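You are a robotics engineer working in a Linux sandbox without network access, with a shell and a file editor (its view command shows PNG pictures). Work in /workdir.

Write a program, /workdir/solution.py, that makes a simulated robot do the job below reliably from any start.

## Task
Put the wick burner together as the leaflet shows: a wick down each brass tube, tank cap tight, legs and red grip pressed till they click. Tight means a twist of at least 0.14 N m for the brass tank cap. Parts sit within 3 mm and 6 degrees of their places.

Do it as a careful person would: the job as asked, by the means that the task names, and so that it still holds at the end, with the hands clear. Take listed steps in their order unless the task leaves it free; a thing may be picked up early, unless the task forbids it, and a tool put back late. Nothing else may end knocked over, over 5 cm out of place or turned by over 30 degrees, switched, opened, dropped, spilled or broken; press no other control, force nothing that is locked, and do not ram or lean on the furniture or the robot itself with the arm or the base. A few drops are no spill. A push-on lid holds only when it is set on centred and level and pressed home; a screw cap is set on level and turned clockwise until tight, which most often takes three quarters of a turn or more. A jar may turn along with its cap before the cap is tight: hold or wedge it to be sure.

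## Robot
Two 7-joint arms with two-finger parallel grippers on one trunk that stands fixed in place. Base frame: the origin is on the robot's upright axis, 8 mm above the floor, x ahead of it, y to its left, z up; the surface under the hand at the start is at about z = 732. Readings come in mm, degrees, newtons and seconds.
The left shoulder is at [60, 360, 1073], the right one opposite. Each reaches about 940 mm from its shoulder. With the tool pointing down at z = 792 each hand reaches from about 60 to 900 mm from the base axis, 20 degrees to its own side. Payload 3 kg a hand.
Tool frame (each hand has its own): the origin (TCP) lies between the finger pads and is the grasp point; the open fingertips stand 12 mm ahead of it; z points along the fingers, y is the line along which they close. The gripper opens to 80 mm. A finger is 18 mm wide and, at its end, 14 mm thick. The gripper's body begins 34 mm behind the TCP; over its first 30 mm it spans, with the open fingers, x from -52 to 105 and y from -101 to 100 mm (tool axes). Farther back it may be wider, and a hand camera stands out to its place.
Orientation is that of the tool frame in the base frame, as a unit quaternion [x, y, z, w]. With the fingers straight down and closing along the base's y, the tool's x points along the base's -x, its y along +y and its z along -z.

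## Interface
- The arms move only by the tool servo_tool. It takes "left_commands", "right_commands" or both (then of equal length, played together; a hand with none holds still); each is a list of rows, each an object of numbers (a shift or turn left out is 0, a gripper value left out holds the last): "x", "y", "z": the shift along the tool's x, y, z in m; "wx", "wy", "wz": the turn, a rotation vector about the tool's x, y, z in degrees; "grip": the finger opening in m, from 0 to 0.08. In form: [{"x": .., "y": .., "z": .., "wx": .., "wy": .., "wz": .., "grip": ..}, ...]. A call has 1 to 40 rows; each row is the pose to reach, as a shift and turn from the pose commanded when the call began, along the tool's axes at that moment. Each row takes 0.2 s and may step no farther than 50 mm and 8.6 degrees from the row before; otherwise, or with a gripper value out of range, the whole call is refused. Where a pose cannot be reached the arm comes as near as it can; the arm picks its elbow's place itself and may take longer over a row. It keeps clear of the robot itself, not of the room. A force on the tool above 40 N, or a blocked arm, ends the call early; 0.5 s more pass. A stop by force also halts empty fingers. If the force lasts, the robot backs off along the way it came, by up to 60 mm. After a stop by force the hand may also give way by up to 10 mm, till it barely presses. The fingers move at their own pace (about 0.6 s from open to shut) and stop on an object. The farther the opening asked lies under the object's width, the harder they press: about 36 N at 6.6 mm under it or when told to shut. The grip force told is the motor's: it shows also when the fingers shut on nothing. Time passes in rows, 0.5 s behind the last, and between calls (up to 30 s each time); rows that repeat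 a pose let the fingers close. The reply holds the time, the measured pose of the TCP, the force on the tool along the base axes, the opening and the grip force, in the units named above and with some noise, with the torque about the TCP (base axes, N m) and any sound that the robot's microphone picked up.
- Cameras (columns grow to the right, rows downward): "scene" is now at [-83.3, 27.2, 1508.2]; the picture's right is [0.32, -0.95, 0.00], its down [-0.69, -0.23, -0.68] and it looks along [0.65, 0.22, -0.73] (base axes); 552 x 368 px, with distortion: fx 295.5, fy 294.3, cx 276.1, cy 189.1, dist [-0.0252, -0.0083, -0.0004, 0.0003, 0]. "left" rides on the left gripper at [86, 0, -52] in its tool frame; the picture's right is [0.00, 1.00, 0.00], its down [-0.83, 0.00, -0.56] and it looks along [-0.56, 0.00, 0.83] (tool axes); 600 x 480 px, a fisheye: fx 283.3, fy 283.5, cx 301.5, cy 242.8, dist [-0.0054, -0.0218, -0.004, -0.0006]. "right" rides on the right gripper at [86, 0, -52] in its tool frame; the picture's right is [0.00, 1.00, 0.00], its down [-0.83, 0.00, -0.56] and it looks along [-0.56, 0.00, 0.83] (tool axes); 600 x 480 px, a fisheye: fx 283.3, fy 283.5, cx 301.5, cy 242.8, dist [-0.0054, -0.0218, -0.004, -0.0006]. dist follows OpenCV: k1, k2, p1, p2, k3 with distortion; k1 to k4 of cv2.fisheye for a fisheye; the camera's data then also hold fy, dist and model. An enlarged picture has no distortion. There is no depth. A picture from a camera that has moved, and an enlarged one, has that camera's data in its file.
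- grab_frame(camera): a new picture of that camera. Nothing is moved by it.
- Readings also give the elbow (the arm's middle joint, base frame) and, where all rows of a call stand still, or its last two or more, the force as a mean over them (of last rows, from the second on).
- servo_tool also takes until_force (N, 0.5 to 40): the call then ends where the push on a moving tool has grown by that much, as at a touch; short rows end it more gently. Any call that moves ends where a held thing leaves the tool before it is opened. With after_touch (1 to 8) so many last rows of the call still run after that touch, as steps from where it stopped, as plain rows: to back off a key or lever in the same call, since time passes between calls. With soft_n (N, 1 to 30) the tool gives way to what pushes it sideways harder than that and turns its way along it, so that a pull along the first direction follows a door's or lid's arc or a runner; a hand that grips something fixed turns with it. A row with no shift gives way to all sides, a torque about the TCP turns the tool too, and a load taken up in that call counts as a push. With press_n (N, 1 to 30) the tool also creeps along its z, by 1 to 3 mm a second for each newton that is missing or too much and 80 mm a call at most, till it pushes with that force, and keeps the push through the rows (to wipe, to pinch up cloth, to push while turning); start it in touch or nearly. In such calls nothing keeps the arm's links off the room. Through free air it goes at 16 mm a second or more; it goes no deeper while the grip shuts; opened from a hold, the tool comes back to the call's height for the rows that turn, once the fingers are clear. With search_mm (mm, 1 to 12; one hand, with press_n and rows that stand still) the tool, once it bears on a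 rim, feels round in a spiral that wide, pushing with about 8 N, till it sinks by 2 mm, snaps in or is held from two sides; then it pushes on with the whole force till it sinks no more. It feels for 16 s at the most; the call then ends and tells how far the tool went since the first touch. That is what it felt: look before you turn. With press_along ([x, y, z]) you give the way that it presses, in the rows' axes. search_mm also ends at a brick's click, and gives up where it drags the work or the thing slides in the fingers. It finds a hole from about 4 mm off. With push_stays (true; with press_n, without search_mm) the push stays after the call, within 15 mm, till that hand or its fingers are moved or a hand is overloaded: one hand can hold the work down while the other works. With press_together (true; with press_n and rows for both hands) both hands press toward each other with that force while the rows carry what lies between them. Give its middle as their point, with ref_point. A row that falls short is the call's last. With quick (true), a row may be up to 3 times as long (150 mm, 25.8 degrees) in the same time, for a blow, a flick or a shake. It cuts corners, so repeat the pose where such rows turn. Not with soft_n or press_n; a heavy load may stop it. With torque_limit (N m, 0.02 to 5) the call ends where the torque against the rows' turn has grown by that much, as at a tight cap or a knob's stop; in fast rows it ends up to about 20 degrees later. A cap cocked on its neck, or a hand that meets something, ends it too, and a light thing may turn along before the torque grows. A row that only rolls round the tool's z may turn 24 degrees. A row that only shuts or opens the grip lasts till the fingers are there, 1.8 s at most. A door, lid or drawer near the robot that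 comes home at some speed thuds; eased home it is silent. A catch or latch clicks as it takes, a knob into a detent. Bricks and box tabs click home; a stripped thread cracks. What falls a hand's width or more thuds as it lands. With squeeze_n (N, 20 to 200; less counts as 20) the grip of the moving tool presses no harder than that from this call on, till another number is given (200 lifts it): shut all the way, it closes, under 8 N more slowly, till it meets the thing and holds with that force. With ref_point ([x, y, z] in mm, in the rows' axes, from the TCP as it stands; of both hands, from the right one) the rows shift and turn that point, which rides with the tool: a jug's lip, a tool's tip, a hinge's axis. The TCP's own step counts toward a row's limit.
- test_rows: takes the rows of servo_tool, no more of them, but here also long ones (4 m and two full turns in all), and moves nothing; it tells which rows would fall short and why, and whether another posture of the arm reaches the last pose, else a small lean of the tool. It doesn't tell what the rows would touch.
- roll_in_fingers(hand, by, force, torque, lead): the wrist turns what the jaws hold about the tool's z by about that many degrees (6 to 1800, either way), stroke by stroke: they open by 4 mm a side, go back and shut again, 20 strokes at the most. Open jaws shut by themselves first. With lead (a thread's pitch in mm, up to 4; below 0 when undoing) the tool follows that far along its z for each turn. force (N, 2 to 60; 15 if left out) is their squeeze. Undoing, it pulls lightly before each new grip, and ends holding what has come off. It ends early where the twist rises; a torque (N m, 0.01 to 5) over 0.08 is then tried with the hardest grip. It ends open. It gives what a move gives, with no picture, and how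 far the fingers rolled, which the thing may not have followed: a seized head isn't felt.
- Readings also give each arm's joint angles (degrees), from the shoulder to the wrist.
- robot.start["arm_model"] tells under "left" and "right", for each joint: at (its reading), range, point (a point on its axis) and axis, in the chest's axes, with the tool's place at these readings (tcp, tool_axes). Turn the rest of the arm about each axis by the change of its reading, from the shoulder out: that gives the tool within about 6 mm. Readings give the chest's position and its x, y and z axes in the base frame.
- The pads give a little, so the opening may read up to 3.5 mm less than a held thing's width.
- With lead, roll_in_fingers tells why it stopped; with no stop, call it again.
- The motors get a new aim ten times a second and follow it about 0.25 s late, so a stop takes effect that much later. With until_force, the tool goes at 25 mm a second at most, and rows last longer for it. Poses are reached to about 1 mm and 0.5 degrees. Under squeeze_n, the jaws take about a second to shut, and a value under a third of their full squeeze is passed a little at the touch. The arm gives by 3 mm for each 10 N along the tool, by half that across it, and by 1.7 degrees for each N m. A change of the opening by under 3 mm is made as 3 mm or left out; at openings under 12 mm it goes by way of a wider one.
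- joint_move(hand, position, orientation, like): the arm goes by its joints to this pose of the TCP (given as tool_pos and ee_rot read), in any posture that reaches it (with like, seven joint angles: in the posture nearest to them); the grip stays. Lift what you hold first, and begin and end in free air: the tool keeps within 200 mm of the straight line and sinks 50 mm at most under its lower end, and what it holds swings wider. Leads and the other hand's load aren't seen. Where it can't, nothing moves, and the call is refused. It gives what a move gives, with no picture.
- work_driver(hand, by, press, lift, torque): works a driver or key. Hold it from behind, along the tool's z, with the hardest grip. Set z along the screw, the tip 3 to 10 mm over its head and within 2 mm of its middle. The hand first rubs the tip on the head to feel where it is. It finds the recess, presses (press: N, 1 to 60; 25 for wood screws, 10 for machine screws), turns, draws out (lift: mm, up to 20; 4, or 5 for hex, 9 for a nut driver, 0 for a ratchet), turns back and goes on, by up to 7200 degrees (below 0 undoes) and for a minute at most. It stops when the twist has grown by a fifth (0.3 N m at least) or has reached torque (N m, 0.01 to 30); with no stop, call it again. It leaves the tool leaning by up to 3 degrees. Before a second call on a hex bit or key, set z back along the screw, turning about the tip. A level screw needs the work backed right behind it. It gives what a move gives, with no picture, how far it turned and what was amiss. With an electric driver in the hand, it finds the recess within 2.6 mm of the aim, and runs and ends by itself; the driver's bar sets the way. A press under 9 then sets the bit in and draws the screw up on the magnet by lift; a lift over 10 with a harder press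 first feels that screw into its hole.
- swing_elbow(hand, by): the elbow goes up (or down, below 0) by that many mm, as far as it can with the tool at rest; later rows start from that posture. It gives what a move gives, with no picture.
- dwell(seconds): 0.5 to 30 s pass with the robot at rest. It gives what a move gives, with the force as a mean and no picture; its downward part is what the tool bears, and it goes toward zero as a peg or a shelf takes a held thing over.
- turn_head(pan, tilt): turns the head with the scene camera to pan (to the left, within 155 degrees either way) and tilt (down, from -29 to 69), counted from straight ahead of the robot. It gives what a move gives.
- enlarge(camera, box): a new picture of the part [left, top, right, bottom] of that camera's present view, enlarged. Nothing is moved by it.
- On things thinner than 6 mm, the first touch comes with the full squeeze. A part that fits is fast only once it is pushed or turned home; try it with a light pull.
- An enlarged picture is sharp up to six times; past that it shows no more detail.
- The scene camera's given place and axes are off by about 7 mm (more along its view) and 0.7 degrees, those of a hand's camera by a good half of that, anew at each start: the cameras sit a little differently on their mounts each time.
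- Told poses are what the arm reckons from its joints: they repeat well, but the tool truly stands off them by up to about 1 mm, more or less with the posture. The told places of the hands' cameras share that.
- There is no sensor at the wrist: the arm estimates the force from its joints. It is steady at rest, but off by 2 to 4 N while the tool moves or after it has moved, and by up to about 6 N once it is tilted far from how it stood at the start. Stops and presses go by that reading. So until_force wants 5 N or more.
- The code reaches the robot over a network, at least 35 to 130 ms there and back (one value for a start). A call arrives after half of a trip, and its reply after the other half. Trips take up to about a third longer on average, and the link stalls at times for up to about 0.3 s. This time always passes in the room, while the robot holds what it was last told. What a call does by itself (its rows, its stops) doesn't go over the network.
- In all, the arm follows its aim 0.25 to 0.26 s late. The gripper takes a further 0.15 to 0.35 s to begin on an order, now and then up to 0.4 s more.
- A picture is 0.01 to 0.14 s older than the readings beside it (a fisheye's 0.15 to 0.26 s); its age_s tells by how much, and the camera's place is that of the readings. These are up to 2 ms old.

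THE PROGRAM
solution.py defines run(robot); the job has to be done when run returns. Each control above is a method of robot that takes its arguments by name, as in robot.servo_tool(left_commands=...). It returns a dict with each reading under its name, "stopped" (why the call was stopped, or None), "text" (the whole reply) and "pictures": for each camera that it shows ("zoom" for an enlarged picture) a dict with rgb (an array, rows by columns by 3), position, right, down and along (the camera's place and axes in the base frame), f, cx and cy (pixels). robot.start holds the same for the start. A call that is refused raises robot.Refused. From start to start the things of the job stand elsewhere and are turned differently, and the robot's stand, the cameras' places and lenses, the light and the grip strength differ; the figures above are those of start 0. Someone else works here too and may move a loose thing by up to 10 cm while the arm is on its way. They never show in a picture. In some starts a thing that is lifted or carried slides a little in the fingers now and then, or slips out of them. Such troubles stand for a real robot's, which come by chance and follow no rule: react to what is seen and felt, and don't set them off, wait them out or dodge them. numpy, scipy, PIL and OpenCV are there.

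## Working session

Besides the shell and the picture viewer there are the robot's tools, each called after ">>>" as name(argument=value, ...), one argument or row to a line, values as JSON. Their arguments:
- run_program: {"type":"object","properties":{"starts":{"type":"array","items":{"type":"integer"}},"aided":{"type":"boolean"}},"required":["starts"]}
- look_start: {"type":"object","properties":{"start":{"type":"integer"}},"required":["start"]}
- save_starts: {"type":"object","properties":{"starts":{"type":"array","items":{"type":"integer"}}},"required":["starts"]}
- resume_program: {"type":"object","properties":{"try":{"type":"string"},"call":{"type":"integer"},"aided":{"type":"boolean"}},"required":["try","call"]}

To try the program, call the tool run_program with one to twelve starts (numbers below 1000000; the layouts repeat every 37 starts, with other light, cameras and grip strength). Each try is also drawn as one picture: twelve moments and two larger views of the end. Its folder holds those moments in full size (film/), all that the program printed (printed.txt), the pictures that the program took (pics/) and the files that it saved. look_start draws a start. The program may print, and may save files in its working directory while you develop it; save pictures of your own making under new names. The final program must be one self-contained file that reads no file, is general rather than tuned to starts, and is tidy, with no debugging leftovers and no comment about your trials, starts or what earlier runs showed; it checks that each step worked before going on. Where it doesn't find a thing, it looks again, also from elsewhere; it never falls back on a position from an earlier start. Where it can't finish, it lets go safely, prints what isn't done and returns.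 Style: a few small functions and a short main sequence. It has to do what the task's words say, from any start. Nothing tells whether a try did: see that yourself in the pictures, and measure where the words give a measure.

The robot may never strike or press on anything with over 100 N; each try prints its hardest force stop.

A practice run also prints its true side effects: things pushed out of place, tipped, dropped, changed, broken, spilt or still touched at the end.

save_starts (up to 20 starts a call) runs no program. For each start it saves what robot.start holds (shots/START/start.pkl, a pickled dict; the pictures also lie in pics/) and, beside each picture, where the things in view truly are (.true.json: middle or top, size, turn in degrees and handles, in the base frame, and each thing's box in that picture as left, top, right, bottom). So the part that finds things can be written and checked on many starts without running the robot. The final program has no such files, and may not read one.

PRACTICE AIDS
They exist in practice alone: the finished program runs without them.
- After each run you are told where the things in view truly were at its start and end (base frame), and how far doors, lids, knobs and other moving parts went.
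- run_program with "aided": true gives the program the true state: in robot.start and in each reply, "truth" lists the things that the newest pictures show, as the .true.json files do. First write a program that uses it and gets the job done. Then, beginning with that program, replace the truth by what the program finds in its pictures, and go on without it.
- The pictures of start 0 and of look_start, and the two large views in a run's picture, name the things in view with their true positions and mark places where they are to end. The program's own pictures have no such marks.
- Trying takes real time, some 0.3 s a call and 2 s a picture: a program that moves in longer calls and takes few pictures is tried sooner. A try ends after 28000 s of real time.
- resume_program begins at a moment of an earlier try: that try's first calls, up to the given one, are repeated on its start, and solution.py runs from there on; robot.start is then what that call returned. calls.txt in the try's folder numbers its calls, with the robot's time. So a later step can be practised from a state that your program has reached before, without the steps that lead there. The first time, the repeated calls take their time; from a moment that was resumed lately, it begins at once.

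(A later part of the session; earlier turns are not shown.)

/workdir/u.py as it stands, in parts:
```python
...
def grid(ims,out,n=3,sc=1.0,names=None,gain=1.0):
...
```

```bash
cd /workdir && cat src/c_arm.py src/d_plan.py
```

```text
# -------------------------------------------------------------------- arms

class Arm:
    """One arm with its hand camera. Rows count from the commanded pose, so that is tracked as the aim."""

    def __init__(self, robot, name):
        self.robot, self.name = robot, name
        self.side = 1 if name == "left" else -1
        self.shoulder = np.array([60.0, 360.0 * self.side, 1073.0])
        self.home = hand_pose(self.shoulder + [330, 170 * self.side, 0], 0, 0)
        self.sounds, self.free_moves, self.refused = "", 3, []
        self.part = self.hold = None
        self.read(robot.start)
        self.aim = self.tool
        self.lens = robot.start["pictures"][name]
        self.mount = self.told_mount = inv(self.tool) @ camera_pose(self.lens)

    def read(self, reply):
        turn = Rotation.from_quat(reply[self.name + "_ee_rot"]).as_rotvec(degrees=True)
        self.tool = pose(reply[self.name + "_tool_pos"], turn)
        self.opening = reply[self.name + "_opening"]
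        self.sounds += str(reply.get("heard") or "")
        return reply.get("stopped")

    def row(self, target, share=1):
        change = inv(self.aim) @ target
        values = share * np.r_[change[:3, 3] / 1000, turn_of(change)]
        return dict(zip(("x", "y", "z", "wx", "wy", "wz"), values.tolist()))

    def move(self, target, step=45, grip=None, wait=1, **options):
        """Goes straight to the target; returns why it stopped early, if it did."""
        change = inv(self.aim) @ target
        count = min(40 - wait, int(max(norm(change[:3, 3]) / step, norm(turn_of(change)) / 8)) + 1)
        rows = [self.row(target, min(1, (k + 1) / count)) for k in range(count + wait)]
        if grip is not None:
            rows[0]["grip"] = min(grip, 80) / 1000
        stopped = self.read(self.robot.servo_tool(**{self.name + "_commands": rows}, **options))
        error = inv(target) @ self.tool
        touched = stopped or "press_n" in options or norm(error[:3, 3]) > 3
        self.free_moves = 0 if touched else self.free_moves + 1
        trust = 1 / np.clip(self.free_moves, 1, 4)
        self.aim = target @ pose(trust * error[:3, 3], trust * turn_of(error))
        return stopped

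    def go(self, target, **options):
        stopped = self.move(target, **options)
        if stopped:
            raise Failed(stopped)

    def grip(self, opening, squeeze=200):
        self.move(self.aim, grip=opening, wait=3, squeeze_n=squeeze)

    def press(self, force, **options):
        self.move(self.aim, wait=14, press_n=force, press_along=(-self.aim[2, :3]).tolist(), **options)

    def wrist(self, tools):
        """For tool poses: the wrist's centre, the reach to spare and about the last joint's angle."""
        shoulder = np.einsum("...ji,...j->...i", tools[..., :3, :3], self.shoulder - tools[..., :3, 3])
        centre = 88 * unit(shoulder * [1, 1, 0]) - 207 * UP
        angle = (self.side * bearing(shoulder.T) + 225) % 360 - 225
        return np.einsum("...ij,...j->...i", tools[..., :3, :3], centre) + tools[..., :3, 3], 719 - norm(shoulder - centre, axis=-1), angle

    def way(self, start, target, clearance, load):
        """Poses leading up and across to above the target, with the hand and its load above the clearance."""
        turns = [self.side * self.wrist(frame)[2] + bearing(frame[:3, 3] - self.shoulder) for frame in (start, target)]
        halfway = pose((start + target)[:3, 3] / 2, UP * (turns[1] - turns[0]) / 2) @ pose(turn=turn_of(start))
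        way = [start, halfway, target] if abs(turns[1] - turns[0]) > 130 else [start, target]
        points = np.vstack([box_points(hand_boxes(80), 999), load])
        hang = max(-(points @ between(a, b, share)[2, :3]).min() for a, b in zip(way, way[1:]) for share in np.linspace(0, 1, 7))
        return [raised(frame, max(0, clearance + hang - frame[2, 3])) for frame in way]

    def can_follow(self, targets):
        reply = self.robot.test_rows(**{self.name + "_commands": [self.row(target) for target in targets]})
        return not reply.get(self.name + " hand would fall short")

    def zoom(self, point, radius):
        sight = apply(inv(self.tool @ self.mount), point)
        focal = self.lens["f"]
        centre = [self.lens["cx"], self.lens["cy"]] + focal * unit(sight[:2]) * np.arccos(unit(sight)[2])
        half = np.clip(focal * np.arctan(radius / norm(sight)), 48, 220)
        size = np.array(self.lens["rgb"].shape[1::-1])
        centre = np.clip(centre, half, size - half)
        box = np.r_[centre - half, centre + half].astype(int).tolist()
        return self.robot.enlarge(camera=self.name, box=box)["pictures"]["zoom"]

    def look(self, point, radius):
        picture = self.zoom(point, radius)
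        self.tool = camera_pose(picture) @ inv(self.told_mount)
        return View(picture, self.tool @ self.mount, self.tool, self.opening)

    def calibrate(self):
        """Finds how the camera really sits on the hand, from the edges of the finger pads."""
        pads = pad_edges(80)
        guesses = [raised(inv(self.told_mount), depth) for depth in (-10, -5, 0, 5, 10)]
        for heading in (0, 40, -40):
            self.go(self.home @ spin(heading), grip=80, wait=4)
            views = [View(self.zoom(apply(self.tool, [0, y, 3]), 24), np.eye(4)) for y in (-47, 47)]
            score, tool = best_fit(views, pads, guesses, [3, 3, 3, 0.3, 0.3, 0.3])
            if score > 0.7:
                self.mount = inv(fit(views, pads, tool, [0.4] * 6))
                return
        raise Failed(f"the {self.name} camera does not show the fingers")


# ------------------------------------------------------------------- parts

ANY, RED, BRASS = ((0, 0, 0), (9, 9, 9)), ((1.8, 0.6, 0), (9, 1.3, 2)), ((1, 0, 0), (1.7, 0.63, 2))
BLUE, SOOTY = ((0, 1.12, 0), (0.85, 3, 2)), ((0.95, 0.8, 0), (1.24, 1.1, 0.55))
GREY, PALE = ((0.92, 0.88, 0), (1.12, 1.12, 0.62)), ((0.92, 0.7, 0.25), (1.25, 1.1, 2))
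BROWN = ((1.18, 0.6, 0.15), (1.55, 0.87, 0.65))
BOARD, GAP = 10, 9
STANCES = [(tilt, 8) for tilt in range(30, -51, -10)] + [(tilt, depth) for tilt in (-52, 65, 78, 90) for depth in (8, 11, 14)]
STANCES += [(tilt, 11) for tilt in (-20, 0, 20)]


@dataclass(eq=False)
class Kind:
    name: str
    shape: Shape
    colour: tuple
    places: list                      # of its foot, in the tank's axes
    entry: float                      # how far above its place it begins to engage
    hold: tuple                       # where the fingers take it, closing along its y
    width: float
    drop: float = 0                   # how far above its place it is let go
    fastening: str = ""
    holder: Shape = None
    turns: range = range(0, 360, 10)  # about its own axis, which all look the same

    def grasps(self):
        """Tool poses in the part's axes."""
        headings = (0, 180) if any(self.hold[:2]) else (0,)
        return np.array([hand_pose(self.hold, heading, tilt) @ pose(-depth * UP) for heading in headings for tilt, depth in STANCES])


LEAFLET = [
    Kind("wick", WICK, PALE, TUBES, 32, (0, 0, 36), 7, drop=13, holder=WICK_HOLDER),
    Kind("red grip", GRIP, RED, [LEVER_PIN], 12, (0, 0, 14), 20, fastening="click"),
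    Kind("tank cap", CAP, BRASS, [NECK], 12, (0, 0, 11), 31, drop=6, fastening="thread"),
    Kind("small sleeve", SMALL_SLEEVE, SOOTY, [80 * UP], 6, (0, 0, 48), 59),
    Kind("flame spreader", SPREADER, GREY, [137 * UP], 6, (0, 0, 19), 15),
    Kind("large sleeve", LARGE_SLEEVE, SOOTY, [80 * UP], 5, (0, 55.9, 53), 3),
    Kind("jacket", JACKET, BLUE, [80 * UP], 5, (0, 67, 76), 3),
    Kind("leg", LEG, PALE, SOCKETS, 19, (0, 0, 110), 14, fastening="click", holder=LEG_HOLDER),
    Kind("pan ring", PAN_RING, GREY, [177.5 * UP], 11, (50, 0, 12), 5, turns=range(30, 360, 120))]


@dataclass(eq=False)
class Thing:
    shape: Shape
    frame: np.ndarray
    kind: Kind = None
    sure: bool = True

    @property
    def middle(self):
        return apply(self.frame, self.shape.middle)


@dataclass(eq=False)
class Seat:
    """A place for a part, on the burner or in a holder."""
    base: Thing
    position: np.ndarray
    entry: float
    drop: float = 0

    @property
    def frame(self):
        return self.base.frame @ pose(self.position)


# ---------------------------------------------------------------- planning

class Relief:
    """A map of the heights on the table, widened by several margins."""
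    MARGINS = (0, 2, 4, 10, 20)

    def __init__(self, floor, boards, things):
        skins = [apply(thing.frame, thing.shape.skin(int(4 * thing.shape.radius * (thing.shape.radius + thing.shape.height))))
                 for thing in things]
        points = np.vstack([boards, *skins])
        heights = np.full((600, 1100), floor - 2, np.float32)
        np.maximum.at(heights, self.cells(points), points[:, 2].astype(np.float32))
        discs = [cv2.getStructuringElement(cv2.MORPH_ELLIPSE, (margin + 1, margin + 1)) for margin in self.MARGINS]
        self.layers = np.dstack([cv2.dilate(heights, disc) + margin for disc, margin in zip(discs, self.MARGINS)])

    @staticmethod
    def cells(points):
        return np.clip(points[..., 0] / 2, 0, 599).astype(int), np.clip(points[..., 1] / 2 + 550, 0, 1099).astype(int)

    def cost(self, points, weights):
        """For each set of points: the sum of the weights of the margins that it enters."""
        return (self.layers[self.cells(points)] > points[..., 2:]).any(-2) @ weights


NEVER = 1000


def room_costs(relief, kind, frame, tools, opening):
    """How cramped each tool pose is, and how badly its camera sees the part."""
    def carried(points):
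        return points @ tools[:, :3, :3].transpose(0, 2, 1) + tools[:, None, :3, 3]

    fingers, body = np.split(hand_boxes(opening), [8])
    eye, target = carried(CAMERA[None]), apply(frame, min(kind.shape.height, 36) * UP)
    sight = target + np.linspace(0, 1, 30)[:, None] * (eye - target)
    sight = np.where(norm((sight - target)[..., :2], axis=-1, keepdims=True) > kind.shape.radius + 6, sight, eye)
    return (relief.cost(carried(box_points(fingers, 6)), [NEVER, 8, 3, 0.5, 0])
            + relief.cost(carried(box_points(body, 13)), [NEVER, NEVER, 30, 4, 1])
            + relief.cost(sight, [5, 0, 1, 0, 0]))


def arm_costs(arm, tools, height):
    """How awkward each tool pose is for the arm, also when lifted to the height."""
    _, spare, swivel = arm.wrist(tools)
    lifted = tools.copy()
    lifted[:, 2, 3] = height
    spare = np.minimum(spare, arm.wrist(lifted)[1] + 5)
    costs = 80 / np.maximum(spare, 1) + (swivel / 70) ** 2 + 20 * (1 + tools[:, 2, 2]) + 200 * tools[:, 2, 1] ** 2
    barred = (spare < 6) | (swivel < -185) | (swivel > 95) | (abs(tools[:, 2, 1]) > 0.2)
    for refused in arm.refused:
        barred |= (abs(tools - refused) < [0.15, 0.15, 0.15, 15]).all((1, 2))
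    return costs + NEVER * barred


@dataclass
class Move:
    """One arm takes a part, turned about its axis by the first turn, to a seat, turned by the second."""
    arm: Arm
    part: Thing
    seat: Seat
    grasp: np.ndarray
    turns: list

    def tools(self):
        return [spot.frame @ spin(turn) @ self.grasp for spot, turn in zip((self.part, self.seat), self.turns)]


def plan(relief, arms, parts, seats, stops, height):
    """The first move of the easiest way to fill the hardest seat, directly or by way of a stop."""
    kind = parts[0].kind
    grasps, costs = kind.grasps(), {}
    weakness = np.resize([depth - 8 for _, depth in STANCES], len(grasps))[:, None]
    for spot in parts + seats + stops:
        turns = np.array(kind.turns) - kind.turns[0] * (spot in parts)
        frame = spot.frame if spot in parts else raised(spot.frame, spot.drop)
        tools = (frame @ np.array([spin(turn) for turn in turns]) @ grasps[:, None]).reshape(-1, 4, 4)
        table = np.array([arm_costs(arm, tools, height) for arm in arms])
        usable = table.min(0) < NEVER
        table[:, usable] += room_costs(relief, kind, frame, tools[usable], kind.width + GAP)
        table = table.reshape(len(arms), len(grasps), -1) + weakness
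        costs[spot] = table.min(2), turns[table.argmin(2)]

    def hop(start, end):
        return costs[start][0] + costs[end][0]

    def route(part, seat):
        detours = [(hop(part, stop).min() + 10 + hop(stop, seat).min(), part, stop) for stop in stops]
        return min([(hop(part, seat).min(), part, seat)] + detours, key=first)

    routes = [[route(part, seat) for part in parts] for seat in seats]
    routes = [options for options in routes if min(options, key=first)[0] < NEVER]
    if not routes:
        raise Failed(f"no way to bring the {kind.name} to its place")
    _, part, seat = min(max(routes, key=lambda options: sum(map(first, options))), key=first)
    choice = np.unravel_index(hop(part, seat).argmin(), (len(arms), len(grasps)))
    log('plan', kind.name, 'cost %.1f' % _, 'hop %.1f+%.1f' % (costs[part][0][choice], costs[seat][0][choice]), arms[choice[0]].name, STANCES[choice[1] % len(STANCES)], 'stop' if seat in stops else '')
    return Move(arms[choice[0]], part, seat, grasps[choice[1]], [costs[spot][1][choice] for spot in (part, seat)])
```

```bash
cd /workdir && cat src/e_bench.py src/f_job.py src/z_dev.py
```

```text
# --------------------------------------------------------- finding things

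def resting(shape, tilt, direction, floor):
    frame = spin(direction) @ pose(turn=(0, tilt, 0)) @ pose(-shape.middle)
    return raised(frame, floor - apply(frame, shape.edges[:, :3])[:, 2].min())


class Bench:
    """The arms, and what they have seen of the things on the table."""

    def __init__(self, robot):
        self.robot, self.arms = robot, [Arm(robot, "left"), Arm(robot, "right")]
        self.burner, self.floor = Thing(TANK, pose(740 * UP)), 740
        self.things, self.boards = [self.burner], np.empty((0, 3))
        self.seats = {kind: [Seat(self.burner, place, kind.entry, kind.drop) for place in kind.places] for kind in LEAFLET}

    def parts(self, kind):
        return [thing for thing in self.things if thing.kind is kind]

    def around(self, centre, but=None):
        """What may hide something at the centre."""
        return [(thing.shape, thing.frame) for thing in self.things if thing is not but
                and norm((thing.middle - centre)[:2]) < thing.shape.radius + thing.shape.height + 70]

    def clearance(self):
        held = [arm.part for arm in self.arms]
        return 25 + max(self.floor + 160, *[thing.frame[2, 3] + thing.shape.height for thing in self.things if thing not in held])

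    def park(self, but=None):
        for arm in self.arms:
            if arm is not but and norm(arm.aim - arm.home) > 5:
                self.travel(arm, arm.home)

    def travel(self, arm, target, opening=None):
        """Brings the hand to above the target."""
        load = apply(arm.hold, arm.part.shape.edges[:, :3]) if arm.part else 0 * UP
        *way, last = arm.way(arm.aim, target, self.clearance(), load)
        for tool in way:
            if norm(tool - arm.aim) > 1:
                arm.go(tool, wait=0)
        arm.go(last, grip=opening)

    def views(self, centre, radius):
        """Pictures of a place from two sides."""
        arm = min(self.arms, key=lambda arm: norm(centre - arm.shoulder))
        back = pose(-CAMERA - (250 + 0.65 * radius) * np.array([-0.35, 0, 0.937]))
        self.park(but=arm)
        views = []
        for swivel in (45, -45):
            tools = [hand_pose(centre, bearing(centre - arm.shoulder) + swivel, tilt) @ back for tilt in range(10, -50, -10)]
            self.travel(arm, next((tool for tool in tools if arm.wrist(tool)[1] > 20), tools[-1]), 80)
            views.append(arm.look(centre, radius))
        return views

    def stations(self):
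        """Places to look at round the burner, those beside it first."""
        ahead = (bearing(self.burner.frame[:3, 0]) + 45) % 90 - 45
        spots = [(300, 100), (300, -100), (90, 180), (520, 90), (520, -90), (330, 50), (330, -50)]
        return [self.burner.frame[:3, 3] + polar(radius, ahead + angle, 20) for radius, angle in spots]

    def find_burner(self):
        """Finds the tank with the head's camera, and then exactly with a hand's."""
        body, head, posts = Shape(*TANK.profiles[:1]), Shape(*TANK.profiles[:3]), Shape(*TANK.profiles[3:])
        for pan in (0, 25, -25):
            self.park()
            self.robot.turn_head(pan=pan, tilt=47)
            picture = self.robot.grab_frame(camera="scene")["pictures"]["scene"]
            for guess in candidates([View(picture, camera_pose(picture))], body, BLUE, [pose(self.floor * UP)], (700, 0), 600, 1):
                views = self.views(apply(guess, 40 * UP), 150)
                guesses = candidates(views, head, ANY, [pose((self.floor + up) * UP) for up in (-12, 0, 12)], guess[:3, 3], 60, 4)
                _, frame = best_fit(views, head, guesses, [4, 4, 6, 0, 0, 0])
                frame = max((frame @ spin(turn) for turn in range(0, 360, 3)), key=lambda frame: agreement(views, posts, frame))
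                score, frame = best_fit(views, self.burner.shape, [frame], [1, 1, 2, 0, 0, 2])
                show('burner', views, self.burner.shape, frame)
                if score > 0.4:
                    self.burner.frame, self.burner.sure, self.floor = frame, True, frame[2, 3]
                    return
        raise Failed("the tank is not to be seen")

    def sightings(self, views, kind, shape, tilts, centre, reach, guesses=()):
        """(agreement, pose) of the parts of a kind that show in the views and are not known yet, best first."""
        turns = range(0, 360, 15) if len(kind.turns) > 3 else range(0, 120, 4)
        rests = [resting(shape, tilt, turn, self.floor + height) for height in ((0, BOARD) if shape is kind.shape else [BOARD])
                 for tilt in tilts for turn in (turns if tilt or len(kind.turns) == 3 else [0])]
        found = []
        for frame in [*guesses, *candidates(views, shape, kind.colour, rests, centre, reach, len(kind.places) + 5)]:
            doubt = 6 * (lean(frame) > 5)
            found.append(best_fit(views, shape, [frame], [2, 2, 1, doubt, doubt, max(doubt, 2)], self.around(frame[:3, 3])))
        taken = [part.middle for part in self.parts(kind)]
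        for score, frame in sorted(found, key=first, reverse=True):
            if score > 0.4 and all(norm((apply(frame, kind.shape.middle) - middle)[:2]) > 15 for middle in taken):
                taken.append(apply(frame, kind.shape.middle))
                yield score, frame

    def note_boards(self, views, centre):
        grid = np.moveaxis(np.mgrid[-240:240:2, -240:240:2, 0:1][..., 0], 0, -1) + [*centre[:2], self.floor + BOARD]
        brown = np.all([view.coloured(BROWN)[view.pixels(grid)] for view in views], 0)
        self.boards = np.vstack([self.boards, grid[cv2.blur(brown.astype(np.float32), (5, 5)) > 0.7]])

    def inspect(self, kind, frame):
        """Looks closely at a part that seems to be at the frame, and notes how it really lies."""
        centre = apply(frame, kind.shape.middle)
        views = self.views(centre, kind.shape.size + 25)
        score, frame = next(self.sightings(views, kind, kind.shape, (0, 15, 30, 90), centre, 0, [frame]), (0, frame))
        show('inspect', views, kind.shape, frame)
        if score > 0.55:
            self.things.append(Thing(kind.shape, frame, kind))

    def missing(self, kind):
        return len(self.seats[kind]) - len(self.parts(kind))

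    def survey(self, kinds, places=()):
        """Looks at the places, and then round the burner, until all parts of these kinds have been seen."""
        for centre, radius in [*places, *[(station, 230) for station in self.stations()]]:
            kinds = sorted(filter(self.missing, kinds), key=lambda kind: -kind.shape.radius)
            if not kinds:
                return
            views = self.views(centre, radius)
            if not places:
                self.note_boards(views, centre)
            for kind in kinds:
                holders = [thing for thing in self.things if thing.shape is kind.holder or thing.kind is kind and thing.shape is not kind.shape]
                shape = kind.shape.joined(kind.holder) if kind.holder and len(holders) < len(kind.places) else kind.shape
                may_lie = shape is kind.shape and (bool(places) or shape.radius < 30)
                for _, frame in list(self.sightings(views, kind, shape, (0, 20, 90) if may_lie else [0], centre, radius + 30))[:self.missing(kind) + 1]:
                    log('survey', kind.name, round(_, 2), frame[:3, 3].round(), round(lean(frame)), self.missing(kind))
                    if self.missing(kind) and may_lie:
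                        self.inspect(kind, frame)
                    elif self.missing(kind):
                        self.things.append(Thing(shape, frame, kind))

    def catch_up(self):
        """Looks for whatever is no longer where it was seen."""
        if not self.burner.sure:
            self.find_burner()
        for part in [thing for thing in self.things if thing.kind and not thing.sure]:
            self.things.remove(part)
            if part.shape is part.kind.shape:
                self.inspect(part.kind, part.frame)
            self.survey([part.kind], [(part.middle, 150), (self.burner.middle, 170)])

    def measure(self, thing, views, spread):
        """Updates a thing's pose from new views of it."""
        score, frame = best_fit(views, thing.shape, [thing.frame], spread, self.around(thing.middle, thing))
        show('measure', views, thing.shape, frame, self.around(thing.middle, thing), thing.frame)
        if score < 0.3:
            thing.sure = False
            raise Failed(f"the {thing.kind.name if thing.kind else 'burner'} is not where it should be")
        thing.frame = frame


# --------------------------------------------------------------- handling

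def choose(bench, kind):
    """The next move for a kind of part that the arm says it can make."""
    parts = bench.parts(kind)
    if not parts:
        raise Failed(f"no {kind.name} is to be seen")
    stops = [Seat(holder, 0 * UP, kind.holder.height) for holder in bench.things
             if holder.shape is kind.holder and all(norm(holder.frame - part.frame) > 8 for part in parts)]
    if kind.shape.radius < 20 and not kind.holder:
        stops = [Seat(bench.burner, polar(100, angle, 47), 4) for angle in range(0, 360, 60)]
    relief = Relief(bench.floor, bench.boards, bench.things)
    for _ in range(30):
        move = plan(relief, bench.arms, parts, bench.seats[kind], stops, bench.clearance() + kind.hold[2] + 8)
        bench.park(but=move.arm)
        start, way = move.arm.aim, []
        for tool in move.tools():
            way += move.arm.way(start, tool, bench.clearance(), inv(move.grasp)[:3, 3] * bool(way)) + [tool]
            start = tool
            if not move.arm.can_follow(way):
                move.arm.refused.append(tool)
                break
        else:
            return move
    raise Failed(f"the {kind.name} or its place is out of reach")


def pick(bench, move):
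    arm, part, kind = move.arm, move.part, move.part.kind
    part.frame = part.frame @ spin(move.turns[0])
    doubt = 3 if lean(part.frame) > 5 else 0.7 * bool(kind.holder)
    spread = np.array([2, 2, 1.5, doubt, doubt, max(doubt, 1)])
    bench.travel(arm, part.frame @ move.grasp, kind.width + GAP)
    views = [arm.look(part.middle, part.shape.size + 20)]
    bench.measure(part, views, spread)
    arm.go(raised(part.frame @ move.grasp, 45), until_force=10)
    views.append(arm.look(part.middle, part.shape.size + 8))
    bench.measure(part, views, spread)
    part.sure = False
    arm.go(raised(part.frame @ move.grasp, 36))
    arm.move(part.frame @ move.grasp, step=3, until_force=7)
    if arm.tool[2, 3] > (part.frame @ move.grasp)[2, 3] + 3:
        arm.refused.append(part.frame @ move.grasp)
        raise Failed(f"something is in the way at the {kind.name}")
    arm.grip(0)
    if part.shape is not kind.shape:
        part.shape = kind.shape
        bench.things.append(Thing(kind.holder, part.frame))
    error = inv(arm.tool) @ part.frame @ move.grasp
    arm.part, arm.hold = part, pose(error[:3, 3] * [1, 0, 1], turn_of(error) * [0, 1, 0]) @ inv(move.grasp)
    feel_hold(arm)
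    if arm.move(raised(arm.aim, 25), step=3, until_force=10):
        release(arm)
        raise Failed(f"the {kind.name} does not come away")


def feel_hold(arm):
    kind = arm.part.kind
    if not 0.6 * kind.width < arm.opening < kind.width + 3:
        raise Failed(f"the {kind.name} is not in the fingers as it should be")


def measure_hold(bench, arm, view):
    """Updates how the part sits in the fingers, also when it has slid."""
    feel_hold(arm)
    part, frame = arm.part, arm.tool @ arm.hold
    others, about = bench.around(frame[:3, 3], part), frame @ pose(part.kind.hold)
    spreads = [0.3, 0.3, 0.3, 0.7, 1, 0.7], [part.shape.radius / 15, 0.3, 5, 0.7, 5, 0.7]
    kept, slid = (fit([view], part.shape, frame, spread, others, about) for spread in spreads)
    part.frame = slid if agreement([view], part.shape, slid, others) > max(0.5, agreement([view], part.shape, kept, others) + 0.1) else kept
    show('hold' + '-slid' * (part.frame is slid), [view], part.shape, part.frame, others, frame)
    arm.hold = inv(arm.tool) @ part.frame


def place(bench, move):
    arm, part, seat = move.arm, move.part, move.seat

    def tool(height):
        return raised(seat.frame, height) @ spin(move.turns[1]) @ inv(arm.hold)

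    def height():
        return (arm.tool @ arm.hold - seat.frame)[2, 3]

    bench.travel(arm, tool(0))
    measure_hold(bench, arm, arm.look(apply(arm.tool @ arm.hold, part.shape.middle), part.shape.size + 8))
    wide = arm.look(seat.base.middle, seat.base.shape.size + 10)
    bench.measure(seat.base, [wide], [2, 2, 1, 0, 0, 1.5])
    for attempt in range(4):
        arm.go(tool(seat.entry + 12), until_force=10)
        close = arm.look(apply(seat.frame, (seat.entry + 10) * UP), part.shape.radius + 40)
        measure_hold(bench, arm, close)
        bench.measure(seat.base, [wide, close, close], [1, 1, 1, 0, 0, 0.5])
        arm.go(tool(seat.entry + 5))
        arm.move(tool(seat.drop - 2), step=2, until_force=7)
        log('height', height().round(1), 'lateral', (arm.tool @ arm.hold - seat.frame)[:2, 3])
        if height() > seat.entry - 2.5 and attempt:
            arm.press(8, search_mm=4)
            log('height after search', height().round(1), 'lateral', (arm.tool @ arm.hold - seat.frame)[:2, 3])
        feel_hold(arm)
        if height() < seat.entry - 2.5:
            return
    raise Failed(f"the {part.kind.name} does not go into its place")


def release(arm):
    part, arm.part = arm.part, None
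    part.frame = arm.tool @ arm.hold
    arm.move(arm.aim, grip=part.kind.width + GAP, wait=3)


def click(arm):
    for _ in range(3):
        arm.press(28)
        if "snap" in arm.sounds or "click" in arm.sounds:
            return True
    return False


def screw_tight(bench, cap):
    """Turns the cap in short strokes that keep the hand off the burner's head, until the twist has risen twice."""
    arm = min(bench.arms, key=lambda arm: norm(cap.middle - arm.shoulder))
    outward = bearing(cap.middle - bench.burner.middle)
    heading = min(outward + 30, outward + 210, key=lambda heading: abs(arm.wrist(hand_pose(cap.middle, heading - 30, 0))[2] + 40))
    tight = 0
    for stroke in range(30):
        if stroke % 6 == 0 or tight:
            bench.travel(arm, hand_pose(cap.middle, heading, 0), 42)
            bench.measure(bench.burner, [arm.look(bench.burner.middle, 135)], [2, 2, 1, 0, 0, 1.5])
        start = hand_pose(apply(bench.burner.frame, NECK + 20 * UP), heading, 0)
        arm.go(start, **({"until_force": 10} if arm.aim[2, 3] > start[2, 3] + 20 else {}))
        reply = bench.robot.roll_in_fingers(hand=arm.name, by=60, force=20, torque=0.25, lead=3)
        tight = tight + 1 if "twist" in str(arm.read(reply)) else 0
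        arm.aim, arm.free_moves = arm.tool, 0
        if tight > 2 or tight == 2 and reply["fingers rolled"] < 15:
            return True
    return False


def confirm(bench, move):
    """Looks whether the part that was let go sits in its seat."""
    arm, part, seat = move.arm, move.part, move.seat
    views = bench.views(apply(seat.frame, part.shape.height * UP), 60 + part.shape.radius) if part.kind.fastening == "thread" else []
    for rise in (45, 60)[len(views):]:
        arm.go(raised(arm.aim, rise))
        views.append(arm.look(apply(seat.frame, part.shape.middle), part.shape.size + 35))
    bench.measure(seat.base, views, [1, 1, 1, 0, 0, 0.5])
    part.frame = seat.frame @ spin(move.turns[1])
    bench.measure(part, views, [1.5, 1.5, 4, 1.5, 1.5, 1])
    offset = part.middle - apply(seat.frame, part.shape.middle)
    log('CONFIRM', part.kind.name, offset, lean(part.frame).round(1))
    if norm(offset) > (5 if part.kind.fastening else 2.8) or lean(part.frame) > 5:
        raise Failed(f"the {part.kind.name} does not sit right")
    part.sure = True


def transfer(bench, move):
    """Takes a part to a seat, fastens it if that is its place, and checks it."""
    arm, kind = move.arm, move.part.kind
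    final = move.seat in bench.seats[kind]
    pick(bench, move)
    arm.sounds = ""
    place(bench, move)
    fast = click(arm) if final and kind.fastening == "click" else True
    release(arm)
    if not (screw_tight(bench, move.part) if final and kind.fastening == "thread" else fast):
        raise Failed(f"the {kind.name} is not fast")
    confirm(bench, move)
    if final:
        bench.seats[kind].remove(move.seat)
        bench.things.remove(move.part)
        place_found = [*apply(inv(bench.burner.frame), move.part.middle)[:2], move.seat.position[2]]
        bench.burner.shape = bench.burner.shape.joined(kind.shape, move.seat.position if kind.fastening else np.array(place_found))
        checkpoint(bench, kind, bench.seats[kind])


def let_go(bench):
    """Sets down whatever a hand still holds, where it is."""
    for arm in bench.arms:
        if arm.part and arm.opening > 1:
            arm.move(raised(arm.aim, bench.floor + 15 - arm.aim[2, 3]), step=3, until_force=7)
            release(arm)
        arm.part = None


def install(bench, kind):
    setbacks = 0
    while bench.seats[kind]:
        try:
            bench.catch_up()
            transfer(bench, choose(bench, kind))
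        except (Failed, bench.robot.Refused) as problem:
            log('SETBACK', problem)
            let_go(bench)
            setbacks += 1
            if setbacks > 2:
                raise


def run(robot):
    bench, steps = Bench(robot), list(LEAFLET)
    try:
        for arm in bench.arms:
            arm.calibrate()
        bench.find_burner()
        bench.survey()
        while steps:
            install(bench, steps[0])
            steps.pop(0)
        print("The burner is assembled.")
    except (Failed, robot.Refused) as problem:
        print(f"Stopped: {problem}. Not done: {', '.join(kind.name for kind in steps)}.")
    bench.park()


# DEV
import pickle, time, os, traceback
np.set_printoptions(suppress=True, precision=2, linewidth=220)
LOG = open('log.txt', 'w'); N = [0, 0]; T0 = time.time()
def log(*a):
    print('[%d %.0fs]' % (N[0], time.time() - T0), *a, file=LOG, flush=True)
    if a[0] == 'SETBACK': print(N[0], *a)
def show(name, views, shape, frame, others=(), before=None):
    views = list(dict.fromkeys(views)); ims = []
    for v in views:
        im = np.clip(v.rgb * 1.35, 0, 255).astype(np.uint8)[..., ::-1].copy()
        _, *t = Outline([v], shape, frame, others, 500).parts[0]; s = v.distances[(t[1], *v.pixels(t[0]))] < 1 + .2 * t[2]
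        for u, k in zip(v.project(t[0]), s): cv2.circle(im, (int(round(u[0])), int(round(u[1]))), 1, (0, 255, 0) if k else (255, 0, 255), -1)
        ims.append(cv2.resize(im, (600, 600)))
    N[1] += 1; fn = 'o%03d_%s' % (N[1], name); cv2.imwrite(fn + '.jpg', np.hstack(ims), [1, 88])
    d = '' if before is None else 'd %s rot %s' % (frame[:3, 3] - before[:3, 3], turn_of(frame @ inv(before)))
    log(fn, 'r%.0f' % shape.radius, ['%.2f' % agreement([v], shape, frame, others) for v in views], frame[:3, 3], 'lean %.1f' % lean(frame), d)
    FITS.append((fn, [v.call for v in views], shape.profiles, frame, before, [(s.profiles, f) for s, f in others]))
FITS, VIEWS = [], {}
_init = View.__init__
def _vinit(self, picture, camera, tool=None, opening=80):
    _init(self, picture, camera, tool, opening); self.call = N[0]
    VIEWS[N[0]] = ({k: picture[k] for k in ('f', 'cx', 'cy')}, camera, tool, opening)
View.__init__ = _vinit
def checkpoint(bench, kind, seats):
    log('DONE', kind.name, len(seats))
class Spy:
    def __init__(s, robot): s.r, s.start, s.Refused = robot, robot.start, robot.Refused
    def __getattr__(s, name):
        def call(**kw):
            N[0] += 1; r = getattr(s.r, name)(**kw)
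            h = kw.get('hand') or next((k.split('_')[0] for k in kw if k.endswith('_commands')), None)
            opt = {k: v for k, v in kw.items() if not k.endswith('_commands') and k != 'press_along'}
            if name == 'test_rows':
                if r.get(h + ' hand would fall short'): log('test_rows', r['text'][:400])
            elif h and (opt or r.get('stopped') or r.get('heard')):
                ex = {k: str(v)[:200] for k, v in r.items() if (k not in s.start and 'allow' not in k and 'mean' not in k and 'stop' not in k and k != 'truth') or (k == 'stopped' and v)}
                log('  ', h[0], 't%.0f' % r['time'], opt, r[h + '_tool_pos'], 'F', r[h + '_wrist_force'], 'op', r[h + '_opening'], ex or '', *([r[h + '_joint angles']] if 'squeeze_n' in kw else []))
            return r
        return call
_run = run
WICKS = 8
_install = install
def install(bench, kind):
    if kind.name == 'wick':
        pickle.dump((bench.floor, bench.boards, [(t.kind and t.kind.name, t.frame) for t in bench.things]), open('B.pkl', 'wb'))
        del bench.seats[kind][WICKS:]
    _install(bench, kind)
def run(robot):
    try: _run(Spy(robot))
    except Exception: log(traceback.format_exc()); print(traceback.format_exc()[-600:])
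    finally: pickle.dump((VIEWS, FITS), open('F.pkl', 'wb')); log('END cpu %.0f' % time.process_time())
```

```bash
cd /workdir; for s in 37 39 54 56; do echo == $s; grep -v "^\[.*\]    [lr] " runs/015_start$s/log.txt | cut -c1-200 | head -12; ls runs/015_start$s runs/015_start$s/pics | tr '\n' ' '; done
```

```text
== 37
[12 26s] o001_burner r122 ['0.14', '0.10'] [886.78  -6.46 757.42] lean 0.0 
[19 48s] o002_burner r122 ['0.25', '0.15'] [764.36  13.25 750.16] lean 0.0 
[26 68s] o003_burner r122 ['0.70', '0.54'] [592.52 253.29 736.2 ] lean 0.0 
[26 68s] Traceback (most recent call last):
  File "solution.py", line 1038, in run
    try: _run(Spy(robot))
         ~~~~^^^^^^^^^^^^
  File "solution.py", line 979, in run
    bench.survey()
    ~~~~~~~~~~~~^^
TypeError: Bench.survey() missing 1 required positional argument: 'kinds'

runs/015_start37: F.pkl calls.txt film film.png log.txt o001_burner.jpg o002_burner.jpg o003_burner.jpg pics printed.txt solution.py  runs/015_start37/pics: 000_left.json 000_left.png 000_right.json 000_right.png 000_scene.json 000_scene.png 002_zoom.json 002_zoom.png 003_zoom.json 003_zoom.png 006_zoom.json 006_zoom.png 007_zoom.json 007_zoom.png 009_scene.json 009_scene.png 011_zoom.json 011_zoom.png 014_zoom.json 014_zoom.png 018_scene.json 018_scene.png 020_zoom.json 020_zoom.png 023_zoom.json 023_zoom.png 027_scene.json 027_scene.png 029_zoom.json 029_zoom.png 032_zoom.json 032_zoom.png == 39
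[12 29s] o001_burner r122 ['0.21', '0.13'] [ 721.51 -446.99  748.14] lean 0.0 
[19 47s] o002_burner r122 ['0.20', '0.07'] [ 723.57 -586.7   736.63] lean 0.0 
[26 64s] o003_burner r122 ['0.22', '0.17'] [ 724.39 -445.34  754.42] lean 0.0 
[27 69s] END cpu 17
runs/015_start39: F.pkl calls.txt film film.png log.txt o001_burner.jpg o002_burner.jpg o003_burner.jpg pics printed.txt solution.py  runs/015_start39/pics: 000_left.json 000_left.png 000_right.json 000_right.png 000_scene.json 000_scene.png 002_zoom.json 002_zoom.png 003_zoom.json 003_zoom.png 006_zoom.json 006_zoom.png 007_zoom.json 007_zoom.png 009_scene.json 009_scene.png 011_zoom.json 011_zoom.png 014_zoom.json 014_zoom.png 018_scene.json 018_scene.png 020_zoom.json 020_zoom.png 023_zoom.json 023_zoom.png 027_scene.json 027_scene.png 029_zoom.json 029_zoom.png 032_zoom.json 032_zoom.png == 54
[12 24s] o001_burner r122 ['0.17', '0.11'] [ 810.49 -508.9   714.89] lean 0.0 
[19 48s] o002_burner r122 ['0.14', '0.14'] [ 801.7  -505.09  722.52] lean 0.0 
[26 67s] o003_burner r122 ['0.75', '0.40'] [ 733.56 -151.48  743.95] lean 0.0 
[26 67s] Traceback (most recent call last):
  File "solution.py", line 1038, in run
    try: _run(Spy(robot))
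         ~~~~^^^^^^^^^^^^
  File "solution.py", line 979, in run
    bench.survey()
    ~~~~~~~~~~~~^^
TypeError: Bench.survey() missing 1 required positional argument: 'kinds'

runs/015_start54: F.pkl calls.txt film film.png log.txt o001_burner.jpg o002_burner.jpg o003_burner.jpg pics printed.txt solution.py  runs/015_start54/pics: 000_left.json 000_left.png 000_right.json 000_right.png 000_scene.json 000_scene.png 002_zoom.json 002_zoom.png 003_zoom.json 003_zoom.png 006_zoom.json 006_zoom.png 007_zoom.json 007_zoom.png 009_scene.json 009_scene.png 011_zoom.json 011_zoom.png 014_zoom.json 014_zoom.png 018_scene.json 018_scene.png 020_zoom.json 020_zoom.png 023_zoom.json 023_zoom.png 027_scene.json 027_scene.png 029_zoom.json 029_zoom.png 032_zoom.json 032_zoom.png == 56
[12 26s] o001_burner r122 ['0.18', '0.15'] [ 830.16 -408.45  726.6 ] lean 0.0 
[19 48s] o002_burner r122 ['0.18', '0.13'] [ 834.58 -408.96  736.84] lean 0.0 
[26 68s] o003_burner r122 ['0.20', '0.10'] [ 843.23 -419.84  737.48] lean 0.0 
[27 73s] END cpu 18
runs/015_start56: F.pkl calls.txt film film.png log.txt o001_burner.jpg o002_burner.jpg o003_burner.jpg pics printed.txt solution.py  runs/015_start56/pics: 000_left.json 000_left.png 000_right.json 000_right.png 000_scene.json 000_scene.png 002_zoom.json 002_zoom.png 003_zoom.json 003_zoom.png 006_zoom.json 006_zoom.png 007_zoom.json 007_zoom.png 009_scene.json 009_scene.png 011_zoom.json 011_zoom.png 014_zoom.json 014_zoom.png 018_scene.json 018_scene.png 020_zoom.json 020_zoom.png 023_zoom.json 023_zoom.png 027_scene.json 027_scene.png 029_zoom.json 029_zoom.png 032_zoom.json 032_zoom.png 
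```

```bash
cd /workdir && cat sh.py u.py lg.py ed.py; ls; ls shots | tr '\n' ' '; nproc
```

```text
import sys,glob,cv2,numpy as np
from u import *
# sh.py RUN ncols scale items ; item: oNNN overlay number or pNNN picture call number
run=glob.glob('/workdir/runs/'+sys.argv[1])[-1]; ims=[];N=[]
for a in sys.argv[4:]:
    r=run
    if ':' in a: r,a=a.split(':'); r=sorted(glob.glob('/workdir/runs/*start'+r))[-1]
    f=glob.glob(f'{r}/o{int(a[1:]):03d}_*')[0] if a[0]=='o' else picfiles(r)[int(a[1:])]; im=cv2.imread(f)[...,::-1]
    for x in (range(0,im.shape[1],600) if a[0]=='o' else [0]): ims.append(im[:,x:x+600]); N.append(r.split('start')[1]+' '+f.split('/')[-1])
grid(ims,'/workdir/v/a.png',int(sys.argv[2]),float(sys.argv[3]),N)
import pickle, numpy as np, cv2
def grid(ims,out,n=3,sc=1.0,names=None,gain=1.0):
    h=max(i.shape[0] for i in ims); w=max(i.shape[1] for i in ims); T=[]
    for k,i in enumerate(ims):
        if i.ndim==2: i=np.dstack([i]*3)
        c=np.zeros((h,w,3),np.uint8); c[:i.shape[0],:i.shape[1]]=np.clip(i[...,::-1]*gain,0,255)
        c=cv2.resize(c,None,fx=sc,fy=sc,interpolation=cv2.INTER_CUBIC if sc>1 else cv2.INTER_AREA)
        if names is not None: cv2.putText(c,str(names[k]),(3,14),0,0.5,(0,255,255),1)
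        T.append(c)
    while len(T)%n: T.append(np.zeros_like(T[0]))
    cv2.imwrite(out,np.vstack([np.hstack(T[r:r+n]) for r in range(0,len(T),n)]))
def picfiles(run):
    import glob
    V=pickle.load(open(run+'/F.pkl','rb'))[0]
    F=sorted((f for f in glob.glob(run+'/pics/*.png') if 'zoom' in f or ('scene' in f and '/000_' not in f)),key=lambda f:int(f.split('/')[-1].split('_')[0]))
    return dict(zip(sorted(V)[::-1],F[::-1]))
import sys,re,glob
# lg.py START|RUN from to [regex]
a=sys.argv[1]; run=sorted(glob.glob('/workdir/runs/'+(a if '_' in a else '*start'+a)))[-1]; lo,hi=int(sys.argv[2]),int(sys.argv[3]); pat=sys.argv[4] if len(sys.argv)>4 else '.'
for l in open(run+'/log.txt'):
    m=re.match(r'\[(\d+) \d+s\]',l)
    if not m or not lo<=int(m[1])<=hi or not re.search(pat,l) or ("until_force': 10}" in l and 'stopped' not in l) or ("'strokes': '1'" in l and 'stopped' not in l): continue
    l=m[1]+l[m.end():]
    for x,y in [(r'stopped in row (\d+) \(\w+ hand\): ',r'row\1 '),('the force on the tool changed by as much as was asked','FORCE'),(r'; the commanded pose.*?(one|got)',''),(r"[{}',\"]",''),('until_force: ','uf'),(r'_measure',''),(r'hand: \w+ by.*?lead: 3','roll'),(r'(\d\.\d)\d(?=[^a-z]*(lean|rot|$))',r'\1') ,(r' +',' '),(r'\[ ','['),(r' \]',']')]:
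        if 'lean|' in x and ']' in l: i=l.index(']'); l=l[:i]+re.sub(x,y,l[i:])
        else: l=re.sub(x,y,l)
    print(l.rstrip()[:260])
def ed(p,*pairs):
    p='/workdir/src/'+p+'.py'; s=open(p).read()
    for a,b in zip(pairs[::2],pairs[1::2]):
        assert s.count(a)==1,(s.count(a),a); s=s.replace(a,b)
    open(p,'w').write(s)
M.pkl
M2.pkl
M3.pkl
R1.pkl
R2.pkl
__pycache__
cs.pkl
dv.py
ed.py
g1.py
g10.py
g2.py
g3.py
g4.py
g5.py
g6.py
g7.py
g8.py
g9.py
geo.py
lay.py
lg.py
mk.sh
mont.py
o1.txt
o2.txt
pics
runs
sh.py
shots
show.py
solution.py
src
start0
t1.py
t2.py
t3.py
t4.py
t5.py
t6.py
u.py
v
x0.py
x1.py
0 1 10 11 12 13 14 15 16 17 18 19 2 20 21 22 23 24 25 26 27 28 29 3 30 31 32 33 34 35 36 4 5 6 7 8 9 2
```

```bash
cd /workdir && python3 -c "
from u import *
import glob
fs=[f for s in (37,39,54,56) for f in sorted(glob.glob(f'runs/015_start{s}/pics/*scene.png'))[:3]]
grid([cv2.imread(f)[...,::-1] for f in fs],'v/a.png',3,1.0,[f[9:] for f in fs])"
```

```text
(no output)
```

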